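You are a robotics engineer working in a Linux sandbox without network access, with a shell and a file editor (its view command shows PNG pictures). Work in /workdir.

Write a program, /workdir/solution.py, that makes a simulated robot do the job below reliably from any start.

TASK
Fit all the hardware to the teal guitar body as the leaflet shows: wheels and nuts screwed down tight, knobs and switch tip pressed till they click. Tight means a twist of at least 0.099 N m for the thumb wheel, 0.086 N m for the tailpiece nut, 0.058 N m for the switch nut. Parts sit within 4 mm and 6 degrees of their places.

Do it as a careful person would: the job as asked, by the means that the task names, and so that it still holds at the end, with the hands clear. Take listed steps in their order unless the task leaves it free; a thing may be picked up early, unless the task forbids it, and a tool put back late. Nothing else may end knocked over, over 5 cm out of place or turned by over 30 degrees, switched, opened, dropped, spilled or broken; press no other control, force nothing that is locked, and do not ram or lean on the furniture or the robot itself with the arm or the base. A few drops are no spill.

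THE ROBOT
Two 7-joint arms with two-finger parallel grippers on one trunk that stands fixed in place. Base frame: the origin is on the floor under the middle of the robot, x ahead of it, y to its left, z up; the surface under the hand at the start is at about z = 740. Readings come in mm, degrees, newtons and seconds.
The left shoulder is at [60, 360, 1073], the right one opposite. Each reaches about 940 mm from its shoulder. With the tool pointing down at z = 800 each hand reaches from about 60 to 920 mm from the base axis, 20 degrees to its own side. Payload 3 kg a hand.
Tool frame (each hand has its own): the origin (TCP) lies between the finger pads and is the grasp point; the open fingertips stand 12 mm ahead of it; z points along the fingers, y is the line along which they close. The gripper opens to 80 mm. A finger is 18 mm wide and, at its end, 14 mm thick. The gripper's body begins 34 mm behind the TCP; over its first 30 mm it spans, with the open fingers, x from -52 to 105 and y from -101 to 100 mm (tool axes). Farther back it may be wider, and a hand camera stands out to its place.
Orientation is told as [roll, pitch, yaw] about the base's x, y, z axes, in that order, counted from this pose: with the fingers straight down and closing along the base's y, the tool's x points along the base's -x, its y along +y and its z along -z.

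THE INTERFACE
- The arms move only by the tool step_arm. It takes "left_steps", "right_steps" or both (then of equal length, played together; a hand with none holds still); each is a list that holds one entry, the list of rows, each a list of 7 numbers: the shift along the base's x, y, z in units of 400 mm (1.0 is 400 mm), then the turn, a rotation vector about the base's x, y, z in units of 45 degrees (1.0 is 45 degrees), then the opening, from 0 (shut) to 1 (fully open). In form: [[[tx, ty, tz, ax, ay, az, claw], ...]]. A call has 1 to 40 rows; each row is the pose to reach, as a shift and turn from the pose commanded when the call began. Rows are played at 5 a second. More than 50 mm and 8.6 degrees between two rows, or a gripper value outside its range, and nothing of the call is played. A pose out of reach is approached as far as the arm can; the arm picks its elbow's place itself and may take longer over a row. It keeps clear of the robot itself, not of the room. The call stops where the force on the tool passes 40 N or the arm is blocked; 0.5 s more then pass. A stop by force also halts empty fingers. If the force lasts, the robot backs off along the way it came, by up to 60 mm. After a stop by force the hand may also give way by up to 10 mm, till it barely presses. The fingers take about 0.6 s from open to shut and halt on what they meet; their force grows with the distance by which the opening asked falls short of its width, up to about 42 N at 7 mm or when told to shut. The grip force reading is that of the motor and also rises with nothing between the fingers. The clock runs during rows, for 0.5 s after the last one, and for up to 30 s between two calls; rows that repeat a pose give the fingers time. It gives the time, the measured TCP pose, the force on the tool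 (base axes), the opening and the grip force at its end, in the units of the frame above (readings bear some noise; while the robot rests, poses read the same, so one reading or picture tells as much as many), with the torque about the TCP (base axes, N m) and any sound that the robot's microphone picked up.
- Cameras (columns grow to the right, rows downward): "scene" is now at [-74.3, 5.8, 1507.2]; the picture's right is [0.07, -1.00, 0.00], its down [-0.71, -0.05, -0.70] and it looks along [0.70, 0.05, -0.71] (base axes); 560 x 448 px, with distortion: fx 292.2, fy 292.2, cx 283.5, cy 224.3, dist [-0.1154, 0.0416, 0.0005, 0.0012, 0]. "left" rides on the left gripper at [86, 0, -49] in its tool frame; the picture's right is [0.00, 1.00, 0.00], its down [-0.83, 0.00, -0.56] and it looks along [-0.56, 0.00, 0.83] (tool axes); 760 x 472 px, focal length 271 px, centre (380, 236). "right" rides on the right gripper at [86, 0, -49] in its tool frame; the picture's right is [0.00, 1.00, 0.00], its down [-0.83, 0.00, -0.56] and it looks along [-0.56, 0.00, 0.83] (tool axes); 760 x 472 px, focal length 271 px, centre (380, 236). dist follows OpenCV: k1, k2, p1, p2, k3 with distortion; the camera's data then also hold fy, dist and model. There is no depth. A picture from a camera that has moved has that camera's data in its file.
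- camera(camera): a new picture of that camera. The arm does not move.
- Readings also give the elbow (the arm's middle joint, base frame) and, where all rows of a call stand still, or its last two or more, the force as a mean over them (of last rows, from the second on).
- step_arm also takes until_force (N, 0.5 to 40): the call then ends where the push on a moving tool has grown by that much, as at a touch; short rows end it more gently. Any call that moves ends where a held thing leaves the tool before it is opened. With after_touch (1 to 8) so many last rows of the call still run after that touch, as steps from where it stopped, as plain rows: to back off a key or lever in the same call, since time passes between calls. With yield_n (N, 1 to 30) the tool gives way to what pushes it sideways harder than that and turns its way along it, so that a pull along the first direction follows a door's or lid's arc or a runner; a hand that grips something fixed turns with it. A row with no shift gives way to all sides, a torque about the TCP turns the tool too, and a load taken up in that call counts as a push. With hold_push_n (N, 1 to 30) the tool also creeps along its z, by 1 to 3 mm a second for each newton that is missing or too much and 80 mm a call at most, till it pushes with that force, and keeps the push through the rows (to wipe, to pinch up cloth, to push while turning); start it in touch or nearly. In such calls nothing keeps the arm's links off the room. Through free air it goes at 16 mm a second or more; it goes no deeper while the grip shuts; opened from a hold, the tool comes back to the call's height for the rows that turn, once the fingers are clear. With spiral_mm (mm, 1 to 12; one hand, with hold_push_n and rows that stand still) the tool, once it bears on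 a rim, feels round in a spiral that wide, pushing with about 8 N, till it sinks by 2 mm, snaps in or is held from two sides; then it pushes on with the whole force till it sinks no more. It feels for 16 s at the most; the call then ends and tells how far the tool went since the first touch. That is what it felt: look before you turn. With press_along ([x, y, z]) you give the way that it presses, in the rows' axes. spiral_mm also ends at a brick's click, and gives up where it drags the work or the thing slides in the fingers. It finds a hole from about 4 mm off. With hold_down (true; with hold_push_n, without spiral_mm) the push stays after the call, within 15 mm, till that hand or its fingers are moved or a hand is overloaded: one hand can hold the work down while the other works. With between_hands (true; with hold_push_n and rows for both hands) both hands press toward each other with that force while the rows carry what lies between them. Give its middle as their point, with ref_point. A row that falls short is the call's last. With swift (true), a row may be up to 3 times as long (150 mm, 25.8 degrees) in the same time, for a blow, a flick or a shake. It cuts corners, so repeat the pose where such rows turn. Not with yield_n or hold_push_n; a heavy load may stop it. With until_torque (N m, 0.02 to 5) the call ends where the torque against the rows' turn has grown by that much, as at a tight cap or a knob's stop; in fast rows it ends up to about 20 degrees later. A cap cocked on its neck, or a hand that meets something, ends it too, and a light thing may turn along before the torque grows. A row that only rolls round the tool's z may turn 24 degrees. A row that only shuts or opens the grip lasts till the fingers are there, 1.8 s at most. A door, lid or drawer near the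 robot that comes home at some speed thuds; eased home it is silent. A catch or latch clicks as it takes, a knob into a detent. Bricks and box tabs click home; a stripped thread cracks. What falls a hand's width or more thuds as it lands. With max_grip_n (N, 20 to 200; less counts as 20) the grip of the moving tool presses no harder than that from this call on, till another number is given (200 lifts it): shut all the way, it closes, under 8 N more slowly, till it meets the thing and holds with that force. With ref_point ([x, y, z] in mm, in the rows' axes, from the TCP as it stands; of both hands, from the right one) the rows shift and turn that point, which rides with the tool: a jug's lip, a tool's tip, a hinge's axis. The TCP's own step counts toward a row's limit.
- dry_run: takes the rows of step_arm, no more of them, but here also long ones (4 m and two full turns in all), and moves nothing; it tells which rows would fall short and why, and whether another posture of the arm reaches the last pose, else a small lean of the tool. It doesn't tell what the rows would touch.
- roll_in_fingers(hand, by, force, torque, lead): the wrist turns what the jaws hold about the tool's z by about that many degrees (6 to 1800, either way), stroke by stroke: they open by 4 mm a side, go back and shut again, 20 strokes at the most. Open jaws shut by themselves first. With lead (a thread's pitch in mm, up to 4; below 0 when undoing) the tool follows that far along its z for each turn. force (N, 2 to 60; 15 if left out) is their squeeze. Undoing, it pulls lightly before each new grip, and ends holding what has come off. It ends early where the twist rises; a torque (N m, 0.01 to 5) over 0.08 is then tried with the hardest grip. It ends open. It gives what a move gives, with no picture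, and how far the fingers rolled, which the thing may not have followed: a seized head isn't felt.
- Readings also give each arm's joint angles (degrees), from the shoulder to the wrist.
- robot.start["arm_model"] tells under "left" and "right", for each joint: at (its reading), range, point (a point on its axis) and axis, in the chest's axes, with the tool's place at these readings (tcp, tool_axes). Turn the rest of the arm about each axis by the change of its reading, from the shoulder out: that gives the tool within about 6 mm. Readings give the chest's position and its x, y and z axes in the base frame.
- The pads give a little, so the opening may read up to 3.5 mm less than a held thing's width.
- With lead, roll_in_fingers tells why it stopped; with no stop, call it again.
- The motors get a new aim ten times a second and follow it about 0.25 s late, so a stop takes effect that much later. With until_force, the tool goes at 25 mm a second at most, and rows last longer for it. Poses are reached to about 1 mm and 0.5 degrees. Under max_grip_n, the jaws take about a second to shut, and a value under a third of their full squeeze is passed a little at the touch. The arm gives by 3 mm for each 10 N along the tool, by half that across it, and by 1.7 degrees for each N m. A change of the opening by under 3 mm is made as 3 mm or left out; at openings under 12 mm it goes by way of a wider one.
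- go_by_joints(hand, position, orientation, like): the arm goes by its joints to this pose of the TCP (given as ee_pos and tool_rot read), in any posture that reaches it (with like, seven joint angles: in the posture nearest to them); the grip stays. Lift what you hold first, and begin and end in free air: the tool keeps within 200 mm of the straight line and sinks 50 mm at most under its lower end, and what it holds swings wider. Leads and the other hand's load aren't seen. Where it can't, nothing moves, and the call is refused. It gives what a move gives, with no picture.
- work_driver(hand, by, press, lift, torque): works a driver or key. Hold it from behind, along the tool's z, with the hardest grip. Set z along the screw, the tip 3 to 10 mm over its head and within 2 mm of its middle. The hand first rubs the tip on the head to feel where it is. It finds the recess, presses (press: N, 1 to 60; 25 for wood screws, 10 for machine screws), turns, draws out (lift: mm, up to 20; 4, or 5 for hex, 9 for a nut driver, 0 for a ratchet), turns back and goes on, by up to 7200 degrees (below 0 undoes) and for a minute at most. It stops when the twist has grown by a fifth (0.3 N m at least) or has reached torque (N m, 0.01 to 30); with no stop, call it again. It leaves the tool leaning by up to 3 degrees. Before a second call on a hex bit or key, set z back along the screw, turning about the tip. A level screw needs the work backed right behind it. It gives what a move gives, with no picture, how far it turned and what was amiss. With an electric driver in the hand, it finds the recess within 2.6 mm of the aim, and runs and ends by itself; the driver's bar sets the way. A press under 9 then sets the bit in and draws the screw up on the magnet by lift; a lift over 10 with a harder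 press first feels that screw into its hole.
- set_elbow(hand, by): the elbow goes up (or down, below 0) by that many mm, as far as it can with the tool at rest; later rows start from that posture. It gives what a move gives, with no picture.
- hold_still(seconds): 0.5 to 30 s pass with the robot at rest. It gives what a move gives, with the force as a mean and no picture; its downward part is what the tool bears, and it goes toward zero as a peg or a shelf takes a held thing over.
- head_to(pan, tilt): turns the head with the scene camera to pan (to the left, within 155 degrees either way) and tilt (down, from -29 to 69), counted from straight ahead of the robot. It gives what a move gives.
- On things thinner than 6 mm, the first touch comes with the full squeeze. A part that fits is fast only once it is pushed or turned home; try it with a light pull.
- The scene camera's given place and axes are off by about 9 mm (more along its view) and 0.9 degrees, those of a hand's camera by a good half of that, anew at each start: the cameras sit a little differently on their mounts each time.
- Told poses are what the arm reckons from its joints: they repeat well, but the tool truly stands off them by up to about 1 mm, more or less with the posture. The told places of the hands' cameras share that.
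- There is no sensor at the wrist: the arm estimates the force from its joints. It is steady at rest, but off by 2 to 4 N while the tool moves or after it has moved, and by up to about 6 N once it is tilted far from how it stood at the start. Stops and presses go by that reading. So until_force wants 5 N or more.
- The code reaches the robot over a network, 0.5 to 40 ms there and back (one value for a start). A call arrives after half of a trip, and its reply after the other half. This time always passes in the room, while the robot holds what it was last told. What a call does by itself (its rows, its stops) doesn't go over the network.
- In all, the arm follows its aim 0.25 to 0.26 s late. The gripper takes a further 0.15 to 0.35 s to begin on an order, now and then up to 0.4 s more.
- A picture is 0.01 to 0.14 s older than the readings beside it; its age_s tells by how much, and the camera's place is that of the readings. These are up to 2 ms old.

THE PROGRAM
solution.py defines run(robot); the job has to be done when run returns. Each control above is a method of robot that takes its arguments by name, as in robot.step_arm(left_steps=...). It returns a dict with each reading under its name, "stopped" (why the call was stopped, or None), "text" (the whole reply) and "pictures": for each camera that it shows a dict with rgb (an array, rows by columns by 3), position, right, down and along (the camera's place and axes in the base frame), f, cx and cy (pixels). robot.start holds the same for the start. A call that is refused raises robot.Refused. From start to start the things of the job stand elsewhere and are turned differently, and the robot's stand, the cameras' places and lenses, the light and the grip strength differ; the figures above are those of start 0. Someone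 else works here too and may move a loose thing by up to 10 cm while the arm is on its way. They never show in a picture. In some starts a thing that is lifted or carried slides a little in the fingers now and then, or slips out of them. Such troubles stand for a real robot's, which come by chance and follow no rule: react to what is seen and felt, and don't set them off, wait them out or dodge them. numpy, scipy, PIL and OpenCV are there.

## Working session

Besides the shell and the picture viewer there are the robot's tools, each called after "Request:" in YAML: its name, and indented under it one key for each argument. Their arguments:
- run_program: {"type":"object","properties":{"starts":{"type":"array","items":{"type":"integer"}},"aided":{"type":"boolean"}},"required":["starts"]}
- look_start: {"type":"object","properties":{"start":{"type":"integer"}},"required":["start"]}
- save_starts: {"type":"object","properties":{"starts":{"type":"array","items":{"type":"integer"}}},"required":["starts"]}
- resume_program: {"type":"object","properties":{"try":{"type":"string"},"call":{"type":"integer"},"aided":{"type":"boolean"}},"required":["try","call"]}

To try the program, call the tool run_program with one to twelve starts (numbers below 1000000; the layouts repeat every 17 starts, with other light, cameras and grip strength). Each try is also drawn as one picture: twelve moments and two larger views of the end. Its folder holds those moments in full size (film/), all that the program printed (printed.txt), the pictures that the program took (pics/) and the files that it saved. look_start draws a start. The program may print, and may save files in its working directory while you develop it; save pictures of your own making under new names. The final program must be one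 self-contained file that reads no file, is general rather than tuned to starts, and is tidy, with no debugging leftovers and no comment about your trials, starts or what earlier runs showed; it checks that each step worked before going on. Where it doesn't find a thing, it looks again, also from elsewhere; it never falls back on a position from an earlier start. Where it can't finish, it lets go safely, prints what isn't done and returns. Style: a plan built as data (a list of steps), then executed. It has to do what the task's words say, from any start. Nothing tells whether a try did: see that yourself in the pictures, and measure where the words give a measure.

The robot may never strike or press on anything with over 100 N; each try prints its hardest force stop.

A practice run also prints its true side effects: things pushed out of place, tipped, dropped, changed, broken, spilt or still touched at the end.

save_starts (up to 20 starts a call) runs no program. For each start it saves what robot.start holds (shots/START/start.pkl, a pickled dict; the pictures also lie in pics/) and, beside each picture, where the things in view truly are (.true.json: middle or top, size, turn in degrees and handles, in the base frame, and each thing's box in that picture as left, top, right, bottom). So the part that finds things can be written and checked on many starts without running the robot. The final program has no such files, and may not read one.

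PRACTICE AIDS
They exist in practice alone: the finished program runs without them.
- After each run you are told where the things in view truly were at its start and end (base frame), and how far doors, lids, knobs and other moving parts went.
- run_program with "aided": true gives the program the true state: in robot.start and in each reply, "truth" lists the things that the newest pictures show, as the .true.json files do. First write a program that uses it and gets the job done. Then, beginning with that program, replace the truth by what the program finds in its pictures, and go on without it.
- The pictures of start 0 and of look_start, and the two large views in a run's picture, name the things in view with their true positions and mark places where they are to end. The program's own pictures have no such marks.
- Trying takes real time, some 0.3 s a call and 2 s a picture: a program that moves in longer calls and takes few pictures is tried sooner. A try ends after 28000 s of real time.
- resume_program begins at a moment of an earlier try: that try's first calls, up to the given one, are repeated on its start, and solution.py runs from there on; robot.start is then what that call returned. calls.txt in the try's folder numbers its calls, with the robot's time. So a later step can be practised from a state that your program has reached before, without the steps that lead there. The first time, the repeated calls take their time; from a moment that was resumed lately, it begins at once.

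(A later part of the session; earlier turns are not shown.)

```bash
cd /workdir && cat src/70_job.py debug.py build.sh
```

```text
# ---------------------------------------------------------------------------------------------
# The job
# ---------------------------------------------------------------------------------------------

TRIES = 6


class Job:
    def __init__(self, robot):
        self.robot, self.bench = robot, Bench()
        self.arms = [Arm(robot, 'left'), Arm(robot, 'right')]
        self.to_do = list(PLAN)

    # Getting about

    def arms_near(self, point):
        return sorted(self.arms, key=lambda arm: apart(arm.shoulder, point))

    def withdraw(self, arm):
        """Draws the hand up from among the things."""
        top = self.bench.above(arm.aim, arm.held)
        if top[2] > arm.aim[2] + 2:
            arm.go(top, stride=20)

    def park(self, arm):
        if np.abs(arm.aim - arm.rest).max() > 10:
            self.withdraw(arm)
            arm.move(*self.bench.route(arm, arm.rest, arm.gap))

    def travel(self, arm, goal, opening=None):
        """Parks the other arm and takes this hand to the goal."""
        self.park(self.arms[arm is self.arms[0]])
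        self.arm = arm
        self.withdraw(arm)
        arm.opening = arm.opening if opening is None else opening
        arm.move(*self.bench.route(arm, goal, arm.gap if opening is None else opening))

    def look_from(self, eye, pitch, yaw=0.0, opening=80, arm=None):
        """A view from that point, or from as near to it as the hand has room and reach."""
        arm = arm or self.arms_near(eye)[0]
        wanted = camera_aim(eye, yaw, pitch)
        for aim in np.linspace(wanted, (450, 300 * arm.sign, *wanted[2:]), 15):
            if arm.reaches(aim, 0.5) and self.bench.clearance([aim], opening) > 15:
                break
        self.travel(arm, aim, opening)
        return arm.look()

    # Looking

    def spot_body(self):
        """Roughly where the body lies, as the scene camera sees it with the arms out of the way."""
        for arm in self.arms:
            self.park(arm)
        for pan, tilt in ((0, 50), (30, 45), (-30, 45), (0, 65)):
            self.robot.head_to(pan=pan, tilt=tilt)
            centre = spot_teal(View(self.robot.camera(camera='scene')['pictures']['scene']))
            if centre is not None:
                return centre
        raise Trouble('the guitar body is not in sight')

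    def calibrate_camera(self, arm):
        """Finds the body, and how this hand's camera sits on its mount. Gives a view of the body."""
        for height in (190, 170, 210):
            centre = self.spot_body() if self.bench.body is None or height != 190 else self.bench.body.frame[:3, 3]
            views = [self.look_from(carry(pose(centre, yaw), (-85, 0, height)), 0, yaw, opening, arm)
                     for yaw, opening in ((0, 80), (-90 * arm.sign, 24))]
            mount, body = mount_from_pads(views), Body(None)
            views[0].remount(mount)
            body.frame, _ = body.search(views[0], centre[:2], 90, range(0, 360, 3))
            mount, share = calibrate(views, body, mount)
            note('calibrated', arm.side, mount, share, body.frame[:3, 3], heading(body.frame))
            if share > 0.68:
                arm.mount, self.bench.body = mount, body
                return views[0]
        raise Trouble(f"the {arm.side} camera doesn't show the guitar body clearly")

    def survey(self):
        """Finds the body, the table, the leaflet and the loose parts."""
        bench = self.bench
        middle = [self.calibrate_camera(arm) for arm in self.arms]
        x, y = bench.body.frame[:2, 3]
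        sides = {sign: [self.look_from((x + dx, y + sign * dy, z), pitch) for dx, dy, z, pitch in
                        ((-140, 140, 1010, 25), (-75, 350, 1070, 20))] for sign in (-1, 1)}
        front = find_table_front([views[1] for views in sides.values()], bench.body)
        front = front or find_table_front([self.look_from((x - 170, y + dy, 1030), 20) for dy in (300, -300)], bench.body)
        if front is None:
            raise Trouble("the table's edge is not in sight")
        leaflet, share = find_leaflet(middle + [views[1] for views in sides.values()], front + 600, bench.body)
        note('room', front, leaflet[:2, 3], heading(leaflet), share)
        if share > 0.5:
            bench.furnish(front, leaflet, 420)
        else:
            bench.furnish(front, pose((front + 365, y, TABLE)), 700)
        for sign in (1, -1):
            sides[sign].append(self.look_from((x + 75, y + sign * 350, 1020), 0))
            self.take_stock(sides[sign], (front + 295, y + sign * 290), (295, 290))

    def take_stock(self, views, centre, half, base=TABLE):
        """Brings the list of loose parts up to date within a patch of the table or of the body's top."""
        bench = self.bench
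        allowed, screens = (bench.on_table, bench.screens) if base == TABLE else (bench.on_body, bench.body.solids)
        kinds = [kind for kind in KINDS if any(step.kind is kind for step in self.to_do)]
        known = [appraise(part, views, screens) if (np.abs(part.middle[:2] - centre) < half).all()
                 and allowed(part.middle) else part for part in bench.loose]
        bench.note_parts(likeliest(known + list(find_parts(views, kinds, centre, half, base, allowed, screens))))
        note('stock', [(part.kind.name, *part.middle.round().tolist(), round(part.score, 2)) for part in bench.loose])

    def look_round(self, point):
        """Takes stock of the table round a point, from two sides."""
        views = [self.look_from((point[0] + dx, point[1] + dy, z), pitch)
                 for dx, dy, z, pitch in ((-110, 50, 980, 10), (-20, -50, 970, 25))]
        self.take_stock(views, point[:2], (150, 170))

    def find(self, kind):
        """The likeliest loose part of a kind. Where none is known, the table and the body are searched."""
        def candidates(least):
            return [part for part in self.bench.loose if part.kind is kind and part.score > least]
        centre = self.bench.body.frame[:3, 3]
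        patches = [np.array([self.bench.front + dx, centre[1] + side * dy]) for side in (1, -1)
                   for dx, dy in ((130, 400), (400, 400), (400, 140), (130, 140))]
        for patch in patches[::-1] if kind.solid.round else patches:
            if not candidates(0.45):
                self.look_round(patch)
        if not candidates(0.45):
            self.look_over_body()
        if not candidates(0):
            raise Trouble(f'no {kind.name} is in sight')
        return max(candidates(0), key=lambda part: part.score)

    def look_over_body(self):
        """Finds the body anew, wherever it has gone, and any loose part that lies on it."""
        body = self.bench.body
        for yaw, height in ((0, 190), (45, 220), (-45, 220)):
            view = self.look_from(carry(pose(body.frame[:3, 3], yaw), (-70, 0, height)), 10, yaw)
            frame, share = body.track(view, body.frame)
            if share < 0.6:
                frame, share = body.search(view, body.frame[:2, 3], 130, heading(body.frame) + np.arange(-60, 61, 3))
            note('body anew', frame[:3, 3], heading(frame), share)
            if share > 0.55:
                body.frame = frame
                self.take_stock([view], frame[:2, 3], (200, 200), BODY_TOP)
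                return
        raise Trouble('the guitar body is not where it was')

    def track_body(self, view):
        """Follows the body's small shifts in a close view."""
        body = self.bench.body
        frame, share = body.track(view, pose((*body.frame[:2, 3], BODY_TOP), heading(body.frame)))
        note('track', frame[:3, 3], heading(frame), share)
        if share < 0.5:
            raise Trouble('the guitar body is not where it was')
        body.frame = frame

    def inspect(self, arm, part):
        """Looks closely at a loose part. Gives it as it really is and lies, or None if it is gone."""
        view, kind = arm.look(), part.kind
        guesses = [Part(other, part.frame) for other in KINDS if other.turns == kind.turns
                   and np.allclose(other.solid.half[:2], kind.solid.half[:2], rtol=0.3)]
        if kind.lies:
            guesses.append(Part(kind, pose(part.middle, 180) @ pose(-part.middle) @ part.frame))
        guesses = [appraise(refine(guess, [view], reaches=(7, 5, 3, 2, 1.5)), [view]) for guess in guesses]
        best = max(guesses, key=lambda guess: guess.score)
        note('inspect', kind.name, best.middle, best.middle - part.middle, [(g.kind.name, round(g.score, 2)) for g in guesses])
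        seen = [best] if best.score > 0.4 else []
        self.bench.note_parts([other for other in self.bench.loose if other is not part] + seen)
        return best if seen else None

    def height_in_place(self, arm, step, heights):
        """The height at which the view shows the step's part at its place, near one of these; or None."""
        view, body = arm.look(), self.bench.body
        screens = [solid.placed(body.frame) for other, solid in body.parts.items() if other is not step]
        screens.append(span((-200, 200), (-150, 150), (-40, -1.5)).placed(body.frame))
        body.parts[step] = step.kind.solid.placed(step.frame(heights[0]))
        try:
            self.track_body(view)
        finally:
            del body.parts[step]
        fits = [refine(Part(step.kind, body.frame @ step.frame(height)), [view], screens, (4, 3, 2, 1.5),
                       (0.7, 0.7, 1.5, 0.7, 0.7)) for height in heights]
        match, fit = max(((shape_match(fit, view, screens)[0], fit) for fit in fits), key=lambda pair: pair[0])
        x, y, height = within(body.frame, fit.frame[:3, 3])
        note('in place', step.kind.name, round(match, 2), np.array([x - step.place[0], y - step.place[1], height]))
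        return height if match > 0.4 and apart((x, y), step.place) < 2.5 else None

    # Handling

    def pick_up(self, step):
        """Gets a part for the step into a hand that can set it in, moving it to a better spot if need be."""
        bench = self.bench
        for _ in range(TRIES):
            part = self.find(step.kind)
            arms = self.arms_near(part.middle)
            direct = bench.direct_grip(arms, part, step)
            way = (*direct, None) if direct else bench.fetch(arms, part, step)
            if way is None:
                part.score = min(part.score, 0.4)
                self.look_round(part.middle)
                continue
            arm, grip, put_down = way
            note('way', step.kind.name, part.middle, arm.side, grip, put_down)
            aim = arm.wind(grip.aim(part))
            self.travel(arm, bench.above(aim), grip.opening(part))
            if not arm.feel_to(backed(aim, aim[2] + 42)):
                raise Trouble(f'something stands in the way to the {step.kind.name}')
            seen = self.inspect(arm, part)
            if seen is None:
                self.look_round(part.middle)
            elif (seen.kind is part.kind and apart(seen.middle, part.middle) < 6
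                  and abs(wrap(heading(seen.frame) - heading(part.frame))) < 15):
                self.take(arm, seen, grip)
                if put_down is None:
                    return arm
                self.put_down(arm, put_down)
        raise Trouble(f'the {step.kind.name} could not be picked up')

    def take(self, arm, part, grip):
        """Lowers the open hand round the part, shuts it and lifts."""
        aim = arm.wind(grip.aim(part))
        if not arm.feel_to(backed(aim, aim[2] + 35), aim) and arm.aim[2] > aim[2] + 1.5:
            raise Trouble(f'the fingers met something beside the {part.kind.name}')
        held = grip.held(part, arm.aim)
        arm.close()
        note('took', part.kind.name, arm.aim - aim, arm.gap)
        self.bench.loose.remove(part)
        if not arm.spans(held.width, skewed=bool(grip.skew)):
            arm.open(grip.opening(part))
            raise Trouble(f'the fingers did not get hold of the {part.kind.name}')
        arm.held = held
        arm.move(lifted(aim, 12), self.bench.above(lifted(aim, 12), held), stride=15)

    def put_down(self, arm, aim):
        """Puts the held part down at the aim, and notes where it lies."""
        held = arm.held
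        self.travel(arm, self.bench.above(lifted(aim, 12), held))
        arm.feel_to(lifted(aim, 12), aim)
        if arm.aim[2] > aim[2] + 12:
            self.bench.stands = self.bench.stands + [Solid((30, 20), pose((*aim[:2], TABLE)))]
            raise Trouble('something lies where a part was to be put down')
        frame = arm.tool @ held.frame @ np.linalg.inv(held.kind.rest)
        arm.open(arm.gap + 14)
        self.withdraw(arm)
        self.bench.loose.append(Part(held.kind, pose((*frame[:2, 3], TABLE), heading(frame)) @ held.kind.rest))
        self.look_round(frame[:3, 3])

    def check_hold(self, arm, view):
        """Corrects how the part sits in the fingers. Tells whether it sits well enough to be set in."""
        fit = refine(Part(arm.held.kind, view.tool @ arm.held.frame), [view], (), (8, 6, 4, 3, 2, 1.5),
                     (1.5, 1.5, 1.0, 0.5, 2))
        match, _ = shape_match(fit, view)
        seen = Part(fit.kind, np.linalg.inv(view.tool) @ fit.frame)
        note('hold', round(match, 2), seen.middle - arm.held.middle,
             Rotation.from_matrix(seen.frame[:3, :3] @ arm.held.frame[:3, :3].T).as_rotvec(degrees=True), arm.gap)
        if match > 0.4:
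            arm.held = Part(fit.kind, pose((seen.middle - arm.held.middle) * (1, 0, 1)) @ arm.held.frame)
        view.blinds += [fit.solid]
        return match > 0.4

    def set_in(self, arm, step):
        """Sets the held part in at its place and lets go of it."""
        bench = self.bench
        yaw = bench.seat_yaw(arm, step, arm.held)
        if yaw is None:
            raise Trouble(f'there is no room to set the {step.kind.name} in')

        def aim(height):
            return bench.seat_aim(arm, step, arm.held, yaw, height)

        def depth():
            return within(bench.body.frame, carry(arm.tool, arm.held.frame[:3, 3]))[2]
        for _ in range(3):
            over = aim(CARRY_LEVEL - BODY_TOP)
            self.travel(arm, np.r_[over[:4], max(over[4], 0)])
            view = arm.look()
            self.check_hold(arm, view)
            self.track_body(view)
            over = aim(CARRY_LEVEL - BODY_TOP)
            arm.move(over)
            sank = arm.feel_to(aim(step.entry + 3)) and arm.feel_to(aim(step.start), stride=2)
            note('lowered', sank, depth(), arm.aim - aim(step.start), arm.push)
            if depth() > step.entry - 3:
                arm.stay(10, hold_push_n=8, spiral_mm=3, press_along=[0, 0, -1])
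                note('spiral', depth(), arm.aim - aim(step.start), arm.push)
            if arm.aim[2] - aim(step.start)[2] < max(2.5, 0.4 * (step.entry - step.start)):
                arm.open(arm.gap + 6)
                arm.go(lifted(arm.aim, 12), bench.above(lifted(arm.aim, 12)), stride=15)
                return
            arm.go(over, stride=15)
        raise Trouble(f'the {step.kind.name} does not go in')

    def hand_over_place(self, step, height, opening):
        """Brings an upright hand over the step's place. Gives the arm and the aims that it has room for."""
        choices = [(arm, self.bench.upright_aims(arm, step, height, opening)) for arm in self.arms]
        arm, aims = max(choices, key=lambda choice: min(len(choice[1]), 15) + 0.5 * (choice[0] is self.arm))
        if not aims:
            raise Trouble(f'no hand has room over the {step.kind.name}')
        centre = self.bench.body.frame[:3, 3]
        facing = min(aims, key=lambda aim: apart(carry(pose(aim[:3], aim[3]), (60, 0, 0)), centre)
                     + (0.3 * abs(aim[3] - arm.aim[3]) if arm is self.arm else 0))
        self.travel(arm, self.bench.above(facing), opening)
        return arm, aims

    def screw(self, step):
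        """Runs the part down with a light grip, then tightens it till the twist is well over what is asked."""
        width, height = step.kind.solid.size[0], step.seat + FINGERTIP + 1.5
        arm, aims = self.hand_over_place(step, height, width + 8)
        if self.height_in_place(arm, step, (step.start, step.seat)) is None:
            raise Trouble(f'the {step.kind.name} is not on its thread')
        first = np.r_[carry(self.bench.body.frame, (*step.place, height)), aims[-1][3:]]
        sweep = first[3] - aims[0][3]
        arm.move(lifted(first, arm.aim[2] - first[2]))
        if not arm.feel_to(first):
            raise Trouble(f'the fingers met something beside the {step.kind.name}')

        def stroke(force, by, swing):
            """Turns the part, and tells the twist that falls away as the fingers open."""
            if arm.aim[3] - by < first[3] - sweep - 2:
                arm.roll(first[3] - arm.aim[3])
                arm.move(first)
            arm.close(force)
            if not arm.spans(width):
                raise Trouble(f'the fingers did not get hold of the {step.kind.name}')
            arm.roll(-by, step.lead * by / 360, swing)
            twist = arm.twist
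            arm.open(width + 8)
            note('stroke', force, by, round(twist - arm.twist, 3))
            return twist - arm.twist
        turns = (step.start - step.seat) / step.lead + 0.3
        for force, share in ((FIRM_GRIP, 1), (FULL_GRIP, 0.3), (FULL_GRIP, 0.7)):
            for _ in range(int(np.ceil(360 * share * turns / sweep))):
                stroke(LIGHT_GRIP, sweep, 23)
            tight = (nudge for nudge in range(6) if stroke(force, 12, 2.5) > 1.3 * step.tight)
            if len(list(itertools.islice(tight, 2))) == 2:
                self.withdraw(arm)
                return
        raise Trouble(f'the {step.kind.name} does not come tight')

    def press(self, step):
        """Presses on the part with the shut fingers, harder and harder, till it clicks."""
        top = step.start + step.kind.solid.height + FINGERTIP
        arm, _ = self.hand_over_place(step, top, 50)
        height = self.height_in_place(arm, step, (step.start, step.start + 4))
        if height is None:
            raise Trouble(f'the {step.kind.name} is not on its shaft')
        at = carry(self.bench.body.frame, (*step.place, top))
        arm.move(np.r_[at[:2], max(arm.aim[2], at[2] + 14), arm.aim[3:]])
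        arm.close(LIGHT_GRIP)
        arm.feel_to(np.r_[at[:2], at[2] - 6, arm.aim[3:]], stride=2)
        for _ in range(25):
            note('press', arm.aim[2] - at[2], arm.push, arm.clicked)
            if arm.clicked or arm.push > 37 or not arm.go(lifted(arm.aim, -1.5)):
                break
        arm.go(np.r_[at[:2], at[2] + 20, arm.aim[3:]], stride=15)
        if not arm.clicked:
            raise Trouble(f'the {step.kind.name} did not click')

    def is_in(self, step, heights):
        """Looks whether the step's part is at its place, at about one of these heights."""
        arm, aims = self.hand_over_place(step, 35, 80)
        for aim in (None, aims[len(aims) // 4], aims[3 * len(aims) // 4]):
            if aim is not None:
                self.travel(arm, self.bench.above(aim))
            height = self.height_in_place(arm, step, heights)
            if height is not None and min(heights) - 2.5 < height < max(heights) + 2.5:
                return True
        return False

    def carry_out(self, step):
        """Does one step of the plan, and tries again after a trouble."""
        is_on = False
        for _ in range(TRIES):
            try:
                if not is_on:
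                    for arm in self.arms:
                        arm.clicked = False
                    self.set_in(self.pick_up(step), step)
                if step.finish != 'rest':
                    getattr(self, step.finish)(step)
                if not self.is_in(step, (step.seat,)):
                    raise Trouble(f'the {step.kind.name} is not seated')
                self.bench.body.parts[step] = step.kind.solid.placed(step.frame(step.seat))
                self.to_do.remove(step)
                return
            except Trouble as trouble:
                print(f'{step.kind.name}: {trouble}; looking again')
                where = self.arm.aim[:3]
                self.let_go()
                self.look_over_body()
                is_on = self.is_in(step, (step.start, step.seat))
                if not is_on:
                    self.look_round(where)
        raise Trouble(f'the {step.kind.name} could not be fitted')

    def let_go(self):
        """Frees the working hand: a held part goes on the table, anything else stays where it is."""
        arm = self.arm
        if arm.held is None and arm.opening == 0 and arm.gap > 3:
            arm.open(arm.gap + 8)
        self.withdraw(arm)
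        for _ in range(3):
            if arm.held:
                with contextlib.suppress(Trouble, StopIteration):
                    self.put_down(arm, next(self.bench.put_downs(arm, arm.held, arm.aim))[0])


def run(robot):
    job = Job(robot)
    try:
        job.survey()
        for step in PLAN:
            job.carry_out(step)
            note('DONE', step.kind.name)
    except Trouble as trouble:
        print(f'Stopping: {trouble}.')
    with contextlib.suppress(Trouble):
        job.let_go()
    for arm in job.arms:
        with contextlib.suppress(Trouble):
            job.park(arm)
    print('Not done: ' + ', '.join(step.kind.name for step in job.to_do) if job.to_do else 'All the hardware is fitted.')


# ---- development only ----
import json as _json, time as _time
np.set_printoptions(precision=1, suppress=True, linewidth=250)
SUBSETS = {}
_PLAN = list(PLAN)
_S = {'t0': _time.time(), 't': 0.0, 'n': 0, 'log': None}
def note(*a):
    if _S['log'] is None: _S['log'] = open('log.txt', 'w')
    _S['log'].write(f"[{_S['t']:.0f} #{_S['n']} r{_time.time() - _S['t0']:.0f}] " + ' '.join(f'{x:.2f}' if isinstance(x, float) else str(x) for x in a) + '\n'); _S['log'].flush()
class _Robot:
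    def __init__(s, r): s.r = r; s.start = r.start; s.Refused = r.Refused
    def __getattr__(s, name):
        def call(**kw):
            out = getattr(s.r, name)(**kw); _S['n'] += 1; _S['t'] = out.get('t', _S['t'])
            extra = [l for l in out['text'].split('\n') if l.startswith(('heard', 'stopped')) or 'short' in l or 'first touch' in l]
            if extra: note('   >', name, ' / '.join(extra)[:170])
            if out.get('truth'): _S['truth'] = out['truth']
            return out
        return call
_look = Arm.look
def _look2(self):
    import pickle
    v = _look(self); k = _S['k'] = _S.get('k', 0) + 1; job = _S['job']; b = job.bench.body
    cv2.imwrite(f'v{k:03d}.png', np.asarray(v.picture['rgb'])[..., ::-1])
    pickle.dump(dict(pic={a: x for a, x in v.picture.items() if a != 'rgb'}, aim=self.aim, gap=self.gap, mount=self.mount, side=self.side, truth=_S.get('truth'),
                     held=self.held and (self.held.kind.name, self.held.frame), body=b and b.frame, done=[_PLAN.index(st) for st in PLAN if st not in job.to_do]), open(f'v{k:03d}.pkl', 'wb'))
    note('look', k, self.side, self.aim)
    return v
Arm.look = _look2
_init = Job.__init__
def _init2(self, robot): _init(self, robot); _S['job'] = self
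Job.__init__ = _init2
_print = print
def print(*a): _print(f"[{_S['t']:.0f}]", *a); note('PRINT', *a)
_run = run
def run(robot):
    import os, re
    global TRIES
    t0 = _time.time(); note('cwd', os.getcwd())
    m = re.search(r'start(\d+)', os.getcwd())
    if m and int(m[1]) in SUBSETS: PLAN[:] = [PLAN[i] for i in SUBSETS[int(m[1])]]; TRIES = 2
    try: _run(_Robot(robot))
    except Exception:
        import traceback; print(traceback.format_exc()[-900:])
    note('real', _time.time() - t0)
RESUME = None
def _table(job): return [*KINDS, *_PLAN, job.robot, *job.arms]
def _save(job):
    import pickle
    class P(pickle.Pickler):
        def persistent_id(s, o): return next((i for i, t in enumerate(_table(job)) if t is o), None)
    b = job.bench
    def flat(parts): return [(p.kind, p.frame, p.score) for p in parts]
    def solids(S): return [(s.size, s.frame) for s in S]
    with open(f"state{_S['n']:04d}.pkl", 'wb') as f:
        P(f).dump(dict(frame=b.body.frame, front=b.front, fixtures=solids(b.fixtures), leaflet=solids([b.leaflet]), stands=solids(b.stands), loose=flat(b.loose),
                       mounts=[a.mount for a in job.arms], to_do=job.to_do, arm=job.arm, done=list(b.body.parts)))
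def _load(job):
    import pickle
    class U(pickle.Unpickler):
        def persistent_load(s, i): return _table(job)[i]
    d = U(open(RESUME, 'rb')).load(); b = job.bench
    b.body = Body(d['frame']); b.front = d['front']; b.fixtures = [Solid(*s) for s in d['fixtures']]; b.leaflet = Solid(*d['leaflet'][0]); b.stands = [Solid(*s) for s in d['stands']]
    b.loose = [Part(*p) for p in d['loose']]; job.to_do = d['to_do']; job.arm = d['arm']; PLAN[:] = d['to_do']
    for a, m in zip(job.arms, d['mounts']): a.mount = m
    for st in d['done']: b.body.parts[st] = st.kind.solid.placed(st.frame(st.seat))
_survey, _carry = Job.survey, Job.carry_out
Job.survey = lambda self: _load(self) if RESUME else _survey(self)
def _carry2(self, step): _save(self); _carry(self, step)
Job.carry_out = _carry2
#!/bin/bash
cd /workdir; cat src/*.py > main.py; cat main.py debug.py > solution.py
```

```bash
cd /workdir && cat src/30_view.py src/40_find.py src/45_parts.py src/47_room.py
```

```text
# ---------------------------------------------------------------------------------------------
# Pictures, and fitting edges to them
# ---------------------------------------------------------------------------------------------


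class View:
    """A picture with its camera's pose. A hand's picture also knows the tool's pose and opening."""

    def __init__(self, picture, tcp=None, gap=0.0, mount=np.zeros(6)):
        self.picture, self.gap = picture, gap
        self.camera = pose(picture['position'])
        self.camera[:3, :3] = np.transpose([picture['right'], picture['down'], picture['along']])
        self.blinds = []
        if tcp is not None:
            self.tool = self.camera @ np.linalg.inv(HAND_CAMERA)
            self.tool[:3, 3] = tcp
            self.blinds = [solid.placed(self.tool) for solid in finger_solids(gap)]
            self.remount(mount)
        self.tones = np.log(np.asarray(picture['rgb'], np.float32) + 12)

    def remount(self, mount):
        self.camera = self.tool @ HAND_CAMERA @ nudge(mount)

    def structure(self):
        """The picture's structure tensor, which tells the strength and the direction of its edges."""
        bright = cv2.GaussianBlur(np.exp(self.tones / 2), (0, 0), 0.7)
        du, dv = (cv2.Sobel(bright, -1, *order, scale=1 / 8) for order in ((1, 0), (0, 1)))
        return cv2.GaussianBlur(np.dstack([(du * du).sum(2), (du * dv).sum(2), (dv * dv).sum(2)]), (0, 0), 0.8)

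    @property
    def eye(self):
        return self.camera[:3, 3]

    def project(self, points):
        local = within(self.camera, points)
        flat = local[..., :2] / np.maximum(local[..., 2:], 1e-3)
        if 'dist' in self.picture:
            square = (flat ** 2).sum(-1, keepdims=True)
            flat = flat * (1 + self.picture['dist'][0] * square + self.picture['dist'][1] * square ** 2)
        focal = self.picture['f'], self.picture.get('fy', self.picture['f'])
        return np.clip(flat * focal + (self.picture['cx'] - 0.5, self.picture['cy'] - 0.5), -1e4, 1e4)

    def frames(self, points):
        """Which of the points lie within the picture."""
        pixels = self.project(points)
        return ((pixels > 4) & (pixels < np.array(self.tones.shape[1::-1]) - 5)).all(-1)

    def shows(self, points):
        """Which of the points lie within the picture, clear of the fingers and what they hold."""
        seen = self.frames(points)
        for solid in self.blinds:
            seen &= ~solid.hides(points, self.eye, 1.5)
        return seen

    def sample(self, pixels, image=None):
        """The log colours (or the values of another image) at an array of rows of pixels."""
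        return cv2.remap(self.tones if image is None else image, pixels.astype(np.float32), None,
                         cv2.INTER_LINEAR, borderMode=cv2.BORDER_REPLICATE)

    def across(self, edges):
        """The pixels of edge points, and the unit normals of the edges there."""
        pixels = self.project(edges[:, :3])
        along = self.project(edges[:, :3] + 0.05 * edges[:, 3:]) - pixels
        return pixels, along[:, ::-1] * (-1, 1) / (np.linalg.norm(along, axis=1, keepdims=True) + 1e-12)

    def find_edges(self, pixels, normals, reach):
        """For each pixel, the offset along its normal to the likeliest edge, and that edge's strength."""
        offsets = np.arange(-reach - 2, reach + 2.01, 0.25)
        probes = pixels[:, None] + offsets[:, None] * normals[:, None]
        along = normals[:, None, ::-1] * (-1, 1)
        profile = np.sqrt(np.exp(np.mean([self.sample(probes + k * along) for k in (-1, 0, 1)], axis=0)))
        slope = np.linalg.norm(ndimage.gaussian_filter1d(profile, 2.5, axis=1, order=1), axis=2) * 4
        before, middle, after, offsets = slope[:, :-2], slope[:, 1:-1], slope[:, 2:], offsets[1:-1]
        peaks = (middle > before) & (middle >= after) & (np.abs(offsets) <= reach)
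        best = np.arange(len(pixels)), (peaks * np.sqrt(middle) * np.exp(-0.5 * (offsets / reach) ** 2)).argmax(1)
        shift = 0.5 * (before - after)[best] / ((before - 2 * middle + after)[best] - 1e-9)
        return offsets[best[1]] + 0.25 * np.clip(shift, -1, 1), middle[best] * peaks[best]

    def support(self, edges, slack=1.3):
        """For each edge point, how clearly the picture shows an edge there, from 0 to 1."""
        if not len(edges):
            return np.zeros(0)
        offset, strength = self.find_edges(*self.across(edges), 2.0)
        return np.clip(strength / EDGE_STRENGTH - 0.25, 0, 1) * np.exp(-0.5 * (offset / slack) ** 2)


def fit_edges(sightings, spread, reaches):
    """Finds the parameters, near zero and of the given spread, that lay edges best on pictures.

    sightings(x) lists (view, edges, place); place(x) sets the view's camera and gives the edges' frame.
    """
    x, weights = np.zeros(len(spread)), 1 / np.square(spread)
    for reach in reaches:
        normal_matrix, pull = np.diag(weights), -weights * x
        for view, edges, place in sightings(x):
            if len(edges) < 3:
                continue
            shifted = [view.project(carry(place(x + step), edges[:, :3])) for step in 0.01 * np.eye(len(x))]
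            pixels, normals = view.across(moved(place(x), edges))
            slopes = ((np.array(shifted) - pixels) * normals).sum(2).T / 0.01
            offset, strength = view.find_edges(pixels, normals, reach)
            trust = np.clip(strength / EDGE_STRENGTH - 0.25, 0, 1.5) / (1 + (offset / (0.25 * reach + 0.15)) ** 2)
            normal_matrix += slopes.T @ (slopes * trust[:, None])
            pull += slopes.T @ (trust * offset)
        x = x + np.linalg.solve(normal_matrix, pull)
    return x


# ---------------------------------------------------------------------------------------------
# Finding things
# ---------------------------------------------------------------------------------------------


def level_grid(centre, half, cell, z):
    x, y = (np.arange(c - h, c + h + cell / 2, cell) for c, h in zip(centre, np.broadcast_to(half, 2)))
    return np.stack(np.meshgrid(x, y, [z], indexing='ij'), -1)[:, :, 0]


def edge_responses(view, grid):
    """For each of eight directions, how clearly an edge runs that way at each point of a level grid."""
    pixels = view.project(grid).astype(np.float32)
    uu, uv, vv = np.moveaxis(view.sample(pixels, view.structure), 2, 0)
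    per_x, per_y = np.gradient(pixels, axis=(0, 1))
    seen, responses = view.frames(grid), []
    for turn in np.arange(8, dtype=np.float32) * np.pi / 8:
        u, v = np.moveaxis(per_x * np.cos(turn) + per_y * np.sin(turn), 2, 0)
        along = np.abs(uu * u * u + 2 * uv * u * v + vv * v * v) / (u * u + v * v + 1e-9)
        response = (np.sqrt(np.abs(uu + vv - along)) - 1.3 * np.sqrt(along)) / EDGE_STRENGTH
        responses.append(np.where(seen, np.clip(response, 0, 1), 0.2).astype(np.float32))
    return responses


def match_level(view, edges, centre, half, z, yaws, cell):
    """Slides level edges over the plane at z. Gives the grid, and per cell the best score and its yaw."""
    border = int(np.linalg.norm(edges[:, :2], axis=1).max() / cell) + 2
    grid = level_grid(centre, np.asarray(half) + border * cell, cell, z)
    responses = {height: edge_responses(view, grid + (0, 0, height)) for height in set(edges[:, 2])}
    grid = grid[border:-border, border:-border]
    best, best_yaw = np.zeros((2, *grid.shape[:2]), np.float32)
    for yaw in yaws:
        turned, score = moved(pose(yaw=yaw), edges), np.zeros_like(best)
        ways = np.round(np.arctan2(turned[:, 4], turned[:, 3]) * 8 / np.pi).astype(int) % 8
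        for (i, j), height, way in zip(np.round(turned[:, :2] / cell).astype(int) + border, edges[:, 2], ways):
            score += responses[height][way][i:i + score.shape[0], j:j + score.shape[1]]
        best_yaw[score > best] = yaw
        best = np.maximum(best, score)
    return grid, best / len(edges), best_yaw


def shifted(frame, x):
    """The frame moved by x, y and z, and turned about its own upright by the yaw."""
    result = pose(yaw=x[3]) @ frame
    result[:3, 3] = frame[:3, 3] + x[:3]
    return result


def spot_teal(view):
    """Roughly where the body lies: the middle of the largest teal patch on the plane of its top."""
    grid = level_grid((600, 0), (450, 700), 5, BODY_TOP)
    tones = view.sample(view.project(grid))
    teal = (tones[..., 1:].min(2) - tones[..., 0] > 0.25) & view.frames(grid)
    labels, count = ndimage.label(ndimage.binary_opening(teal, iterations=2))
    areas = np.bincount(labels.ravel())[1:] * 25
    return grid[labels == areas.argmax() + 1].mean(0) if count and areas.max() > 25000 else None


class Body:
    """The guitar body, with the parts that are on it."""

    def __init__(self, frame):
        self.frame, self.parts = frame, {}

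    @property
    def solids(self):
        """What stands on its top."""
        return [solid.placed(self.frame) for solid in (*FITTINGS, *self.parts.values())]

    def off_outline(self, points):
        """How far the points lie outside its outline, seen from above."""
        cells = (within(self.frame, points)[:, :2] + 300) / 4
        return ndimage.map_coordinates(OFF_OUTLINE, cells.T, order=1, mode='nearest')

    def edges(self, view, frame):
        """The body's edges that the view would show, were it at that frame."""
        eye = within(frame, view.eye)
        far = OUTLINE[:, 4] * (eye[0] - OUTLINE[:, 0]) + 10 < OUTLINE[:, 3] * (eye[1] - OUTLINE[:, 1])
        edges = np.vstack([RECESSES, OUTLINE[far]] + [solid.edges(eye)[0] for solid in FITTINGS])
        edges = edges[view.shows(carry(frame, edges[:, :3]))]
        return unhidden(unhidden(edges, eye, FITTINGS), eye, self.parts.values(), 1.5)

    def track(self, view, guess, reaches=(8, 6, 4, 3, 2, 1.5)):
        """The frame near the guess that fits the view, and the share of its edges found there."""
        def sightings(x):
            return [(view, self.edges(view, shifted(guess, x)), lambda x: shifted(guess, x))]
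        frame = shifted(guess, fit_edges(sightings, (5, 5, 0.3, 3), reaches))
        support = view.support(moved(frame, self.edges(view, frame)))
        return frame, support.sum() / max(len(support), 60)

    def search(self, view, centre, half, yaws):
        """The best frame in a square of the plane and among the yaws, and the share of its edges found."""
        grid, score, yaw = match_level(view, np.vstack([RECESSES[::2], OUTLINE]), centre, half, BODY_TOP, yaws, 2.0)
        best = np.unravel_index(score.argmax(), score.shape)
        return self.track(view, pose(grid[best], yaw[best]))


def pad_sightings(views, mount):
    for view in views:
        def on_tool(x, view=view):
            view.remount(mount + x[:6])
            return view.tool
        yield view, pad_edges(view.gap), on_tool


def mount_from_pads(views):
    """How a camera sits on its mount, from where it sees the dark pads beside the white fingers."""
    shifts = np.array(list(itertools.product(range(-14, 15), range(-14, 15), range(-26, 27, 2))), float)
    pairs = [((8.8, 11.8, z), (8.8, 6.5, z), 0.7) for z in (7, 2, -3)]
    pairs += [((x, 11, -8), (x, 5, -6), 0.7) for x in (4, -4)]
    pairs += [((8.8, y, 12), (8.8, y, 7.5), 0.3) for y in (4, 7)]
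    score = 0
    for view, side, (light, dark, cap) in itertools.product(views, (1, -1), pairs):
        local = within(HAND_CAMERA, (np.array([light, dark]) + (0, view.gap / 2, 0)) * (1, side, 1))
        local = local[:, None] - shifts
        pixels = local[..., :2] / local[..., 2:] * view.picture['f'] + (view.picture['cx'], view.picture['cy'])
        step = -np.diff(view.sample(pixels - 0.5).mean(2), axis=0)[0]
        score = score + np.minimum(step if cap > 0.5 else np.abs(step), cap)
    mount = np.r_[shifts[np.argmax(score)], 0, 0, 0]
    return mount + fit_edges(lambda x: pad_sightings(views, mount), MOUNT_SPREAD, (5, 4, 3, 2, 2))


def calibrate(views, body, mount):
    """Refines a camera's mount on the pads and the body. Gives it, and the share of edges found."""
    def sightings(x):
        yield from pad_sightings(views, mount)
        for view in views:
            def on_body(x, view=view):
                view.remount(mount + x[:6])
                return shifted(body.frame, x[6:])
            yield view, body.edges(view, on_body(x))[::2], on_body
    x = fit_edges(sightings, MOUNT_SPREAD + (4, 4, 0.6, 2), (12, 10, 8, 6, 5, 4, 3, 2, 1.5, 1.5))
    share = min(view.support(moved(place(x), edges)).mean() for view, edges, place in sightings(x))
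    body.frame = shifted(body.frame, x[6:])
    return mount + x[:6], share


@dataclass(eq=False)
class Part:
    kind: Kind
    frame: np.ndarray
    score: float = 1.0

    @property
    def solid(self):
        return self.kind.solid.placed(self.frame)

    @property
    def middle(self):
        return carry(self.frame, (0, 0, self.kind.solid.height / 2))

    @property
    def width(self):
        """Its size along the y of the frame that it is given in: between the fingers, for a held part."""
        return self.kind.solid.size[0 if abs(self.frame[1, 0]) > 0.7 else -2]

    def edges(self, view, screens=()):
        """The outline, creases and marks that the view would show of it."""
        return [unhidden(edges[view.shows(edges[:, :3])], view.eye, screens, 1.0)
                for edges in self.solid.edges(view.eye)]


def refine(part, views, screens=(), reaches=(4, 3, 2, 1.5), spread=None):
    """The part, shifted, turned and pitched about its middle till its edges fit the views.

    Unless a spread is given for those five, it only slides and turns on its support.
    """
    centre = pose(part.middle, heading(part.frame))

    def place(x):
        return centre @ pose(x[:3], *x[3:]) @ np.linalg.inv(centre) @ part.frame

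    def sightings(x):
        for view in views:
            edges = np.vstack(Part(part.kind, place(x)).edges(view, screens))
            yield view, moved(np.linalg.inv(place(x)), edges), place
    spread = spread or (3, 3, 0.2, 6 if part.kind.turns else 0.01, 0.01)
    return Part(part.kind, place(fit_edges(sightings, spread, reaches)))


def colour_match(part, view):
    """How well the part's top and sides, against what lies round it, have its colour; from 0 to 1."""
    solid = part.solid
    sides = moved(solid.frame, solid.rim(0.4 * solid.height, 0.2))
    sides = sides[~solid.hides(sides[:, :3], view.eye, -0.5)]
    around = moved(solid.frame, solid.rim(0, -9))
    around = around[~solid.hides(around[:, :3], view.eye, 3)]
    top = moved(solid.frame, solid.rim(solid.height, solid.inset + 2))
    top, sides, around = (np.median(view.sample(view.project(edges[None, :, :3]))[0], axis=0) if len(edges) else None
                          for edges in (top, sides, around))
    red, green, blue = (np.array([top, top if sides is None else sides]) - (0 if around is None else around)).T
    light = (red + green + blue) / 3
    tints = {'top': light[0], 'darkest': light.min(), 'warmth': (red - blue).max(), 'redness': (red - green).max()}
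    return max(np.prod([np.clip(min(tints[tint] - low, high - tints[tint]) / 0.15 + 1, 0, 1)
                        for tint, (low, high) in look.items()]) for look in COLOURS[part.kind.colour])


def shape_match(part, view, screens=()):
    """How well the view shows the part's edges, from 0 to 1, and what share of its outline is in sight."""
    outline, creases, marks = part.edges(view, screens)
    groups = [(view.support(edges, 0.7 if part.solid.round else 1.2).mean(), weight)
              for edges, weight in ((outline, 3), (creases, 1), (marks, 2)) if len(edges) > 3]
    match = sum(support * weight for support, weight in groups) / max(1, sum(weight for _, weight in groups))
    return match, len(outline) / len(part.solid.edges(view.eye)[0])


def appraise(part, views, screens=()):
    """The part with its score: how surely the views show it there. Near views count most."""
    scores, weights = [0.0], [1e-9]
    for view in views:
        match, share = shape_match(part, view, screens)
        if share > 0.5:
            scores.append(match * colour_match(part, view))
            weights.append((300 * share / np.linalg.norm(view.eye - part.middle)) ** 3)
    return replace(part, score=float(np.average(scores, weights=weights)))


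def propose(view, kind, centre, half, base):
    """Poses on the level `base` at which the view may show such a part."""
    solid = kind.solid
    if kind.turns == 360:
        edges = rectangle(0, 0, solid.half[0], solid.height, solid.size[0])
    else:
        edges = moved(kind.rest, np.vstack([solid.rim(solid.height, solid.inset), solid.rim(0), *solid.marks[:2]]))
    cell, yaws = (1.25, range(0, kind.turns // 2 or 1, 15)) if solid.round else (2.0, range(0, 180, 3))
    grid, score, yaw = match_level(view, edges[::1 + len(edges) // 90], centre, half, base, yaws, cell)
    peaks = np.argwhere((score == ndimage.maximum_filter(score, 7)) & (score > 0.35))
    for i, j in sorted(peaks, key=lambda peak: -score[tuple(peak)]):
        for flip in range(0, kind.turns or 1, 180):
            yield Part(kind, pose((*grid[i, j, :2], base), yaw[i, j] + flip) @ kind.rest)


def find_parts(views, kinds, centre, half, base, allowed, screens=()):
    """The parts of these kinds that the views may show on the level `base`, or on their stands."""
    for kind, view in itertools.product(kinds, views):
        for level in {base, base + kind.stand}:
            likely = (part for part in propose(view, kind, centre, half, level) if allowed(part.middle)
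                      and view.shows(part.middle[None])[0] and colour_match(part, view) > 0.3)
            for part in itertools.islice(likely, 8):
                yield appraise(refine(refine(part, [view], screens, (3, 2)), views, screens, (2, 1.5)), views, screens)


def likeliest(parts):
    """The parts that are likely enough, best first, each at a place of its own."""
    chosen = []
    for part in sorted(parts, key=lambda part: -part.score):
        if part.score > 0.35 and not any(overlap(part, other) for other in chosen):
            chosen.append(part)
    return chosen


def overlap(a, b):
    """Whether two parts would take up the same room, seen from above."""
    return any(p.solid.distance(np.r_[q.middle[:2], p.middle[2]][None])[0] < 0.7 * q.kind.solid.half[1]
               for p, q in ((a, b), (b, a)))


def find_table_front(views, body):
    """The x of the table's front edge: the last long, straight edge before the body. None if unseen."""
    grid = level_grid((body.frame[0, 3] - 270, body.frame[1, 3]), (150, 560), 1.5, TABLE)
    beside = np.abs(grid[0, :, 1] - body.frame[1, 3]) > 230
    along_y = np.max([edge_responses(view, grid)[4] for view in views], axis=0)[:, beside].mean(1)
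    rows = np.flatnonzero(along_y > 0.7)
    return grid[rows[-1], 0, 0] - 2 if len(rows) else None


def find_leaflet(views, wall, body):
    """The frame of the leaflet that leans before the wall, and the share of its edges found."""
    places = level_grid((wall - 210, body.frame[1, 3]), (70, 280), 4, TABLE).reshape(-1, 1, 3)
    edges, trials = LEAFLET_EDGES[::3], []
    for yaw in range(-8, 9, 2):
        turned, score = moved(pose(yaw=yaw), edges), 0
        for view in views:
            pixels = view.project(places + turned[:, :3])
            u, v = np.moveaxis(view.project(places + turned[:, :3] + turned[:, 3:]) - pixels, 2, 0)
            uu, uv, vv = np.moveaxis(view.sample(pixels, view.structure), 2, 0)
            along = np.abs(uu * u * u + 2 * uv * u * v + vv * v * v) / (u * u + v * v + 1e-9)
            response = np.clip((np.sqrt(np.abs(uu + vv - along)) - 1.3 * np.sqrt(along)) / EDGE_STRENGTH * 2, 0, 1)
            score = score + np.where(view.frames(places + turned[:, :3]), response, 0.2).mean(1)
        trials.append((score.max(), yaw, places[score.argmax(), 0]))
    _, yaw, place = max(trials, key=lambda trial: trial[0])
    guess = pose(place, yaw)

    def sightings(x):
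        for view in views:
            edges = LEAFLET_EDGES[view.shows(carry(shifted(guess, x), LEAFLET_EDGES[:, :3]))]
            yield view, edges, lambda x: shifted(guess, x)
    x = fit_edges(sightings, (5, 5, 0.5, 2), (4, 3, 2, 2))
    support = np.concatenate([view.support(moved(place(x), edges)) for view, edges, place in sightings(x)])
    return shifted(guess, x), support.sum() / max(len(support), 150)
```

```bash
cd /workdir && ls runs | tail -30; ls runs/019_start10 | head -20; cat runs/019_start10/printed.txt | head -40; head -5 runs/019_start10/calls.txt | cut -c1-400; cat lg.sh off.py
```

```text
014_start2
015_start2
016_start2
016_start3
016_start4
016_start6
017_start2
017_start3
017_start4
017_start6
018_start11
018_start2
018_start3
018_start4
018_start6
018_start7
018_start8
018_start9
019_start0
019_start1
019_start10
019_start11
019_start12
019_start13
019_start14
019_start15
019_start16
019_start2
019_start5
019_start8
calls.txt
film
film.png
log.txt
pics
printed.txt
solution.py
state0052.pkl
state0075.pkl
state0163.pkl
state0261.pkl
state0305.pkl
state0383.pkl
state0506.pkl
state0529.pkl
state0583.pkl
state0606.pkl
state0627.pkl
state0652.pkl
state0881.pkl
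[776] tailpiece nut: the right hand was stopped on its way; looking again
[939] gold pickup: the gold pickup has left the fingers; looking again
[1620] black knob: the black knob has left the fingers; looking again
[1722] black knob: the black knob does not go in; looking again
[1870] black knob: the black knob could not be picked up; looking again
[1876] Stopping: the guitar body is not where it was.
[1880] Not done: black knob
1 0.1 s dry_run
2 3.8 s step_arm
3 3.8 s dry_run
4 6.1 s step_arm
5 7.1 s head_to
#!/bin/bash
# lg.sh run t0 t1 [width]
awk -v a=$2 -v b=$3 '{t=substr($1,2)+0} t>=a&&t<=b' runs/$1/log.txt | grep -v "\] stock" | sed 's/ r[0-9]*\]/]/; s/; the commanded pose.*//; s/  */ /g' | cut -c1-${4:-170}
from main import *
import vlib,pickle,glob,os,time
np.set_printoptions(precision=2,suppress=True,linewidth=200)
def V(run,name,mount=np.zeros(6)):
    p=vlib.load(run,name)
    if 'dist' in p: v=View(p); v.truth=p['truth']; return v
    n='left' if np.linalg.norm(p['arm']['left_ee_pos']-p['position'])<np.linalg.norm(p['arm']['right_ee_pos']-p['position']) else 'right'
    v=View(p,p['arm'][n+'_ee_pos'],p['arm'][n+'_finger_gap'],mount); v.truth=p['truth']; v.hand=n; return v
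def SV(i,name,mount=np.zeros(6)): return V(os.path.basename(glob.glob(f'runs/01[01]_start{i}')[0]),name,mount)
def overlay(v,edges,s=2,box=None,col=(255,0,0),im=None):
    if im is None: im=cv2.resize(v.picture['rgb'],None,fx=s,fy=s,interpolation=cv2.INTER_CUBIC)
    for a in v.project(edges[:,:3]): cv2.circle(im,tuple(np.round((a+0.5)*s-0.5).astype(int).tolist()),1 if s>2 else 0,col,-1)
    return im if box is None else im[box[1]*s:box[3]*s,box[0]*s:box[2]*s]
NAMES={'guitar bridge':BRIDGE,**{k.name:k for k in KINDS}}
M=pickle.load(open('mounts.pkl','rb'))
def survey(i,names=('AL','AR','BL','BR')): return [SV(i,n,M[i,n[-1]][0]) for n in names]
def true_parts(i):
    T={(t['name'],tuple(t['centre'])):t for t in SV(i,'S').truth}
    for v in survey(i):
        for t in v.truth:
            if not any(k[0]==t['name'] and np.linalg.norm(np.subtract(k[1],t['centre']))<3 for k in T): T[t['name'],tuple(t['centre'])]=t
    return [Part(NAMES[t['name']],pose((*t['centre'][:2],740),t['yaw']+90)@NAMES[t['name']].rest) for t in T.values() if t['name'] in NAMES]
def rayof(v,u,w): return v.camera[:3,:3]@[(u-379.5)/v.picture['f'],(w-235.5)/v.picture['f'],1]
def hitz(v,u,w,z): d=rayof(v,u,w); return v.eye+d*(z-v.eye[2])/d[2]
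def tri(obs):
    A=0;b=0
    for v,u,w in obs:
        d=rayof(v,u,w); d/=np.linalg.norm(d); P=np.eye(3)-np.outer(d,d); A=A+P; b=b+P@v.eye
    return np.linalg.solve(A,b)
KN={k.name:k for k in KINDS}
def W(run,k,mount=None):
    d=pickle.load(open(f'runs/{run}/v{k:03d}.pkl','rb')); p=d['pic']; p['rgb']=cv2.imread(f'runs/{run}/v{k:03d}.png')[...,::-1].copy()
    v=View(p,d['aim'][:3],d['gap'],d['mount'] if mount is None else mount); v.d=d; v.truth=d['truth']
    v.held=d['held'] and Part(KN[d['held'][0]],d['held'][1]); v.body=Body(d['body'])
    for st in (PLAN[:d['done']] if isinstance(d['done'],int) else [PLAN[i] for i in d['done']]): v.body.parts[st]=st.kind.solid.placed(st.frame(st.seat))
    return v
```

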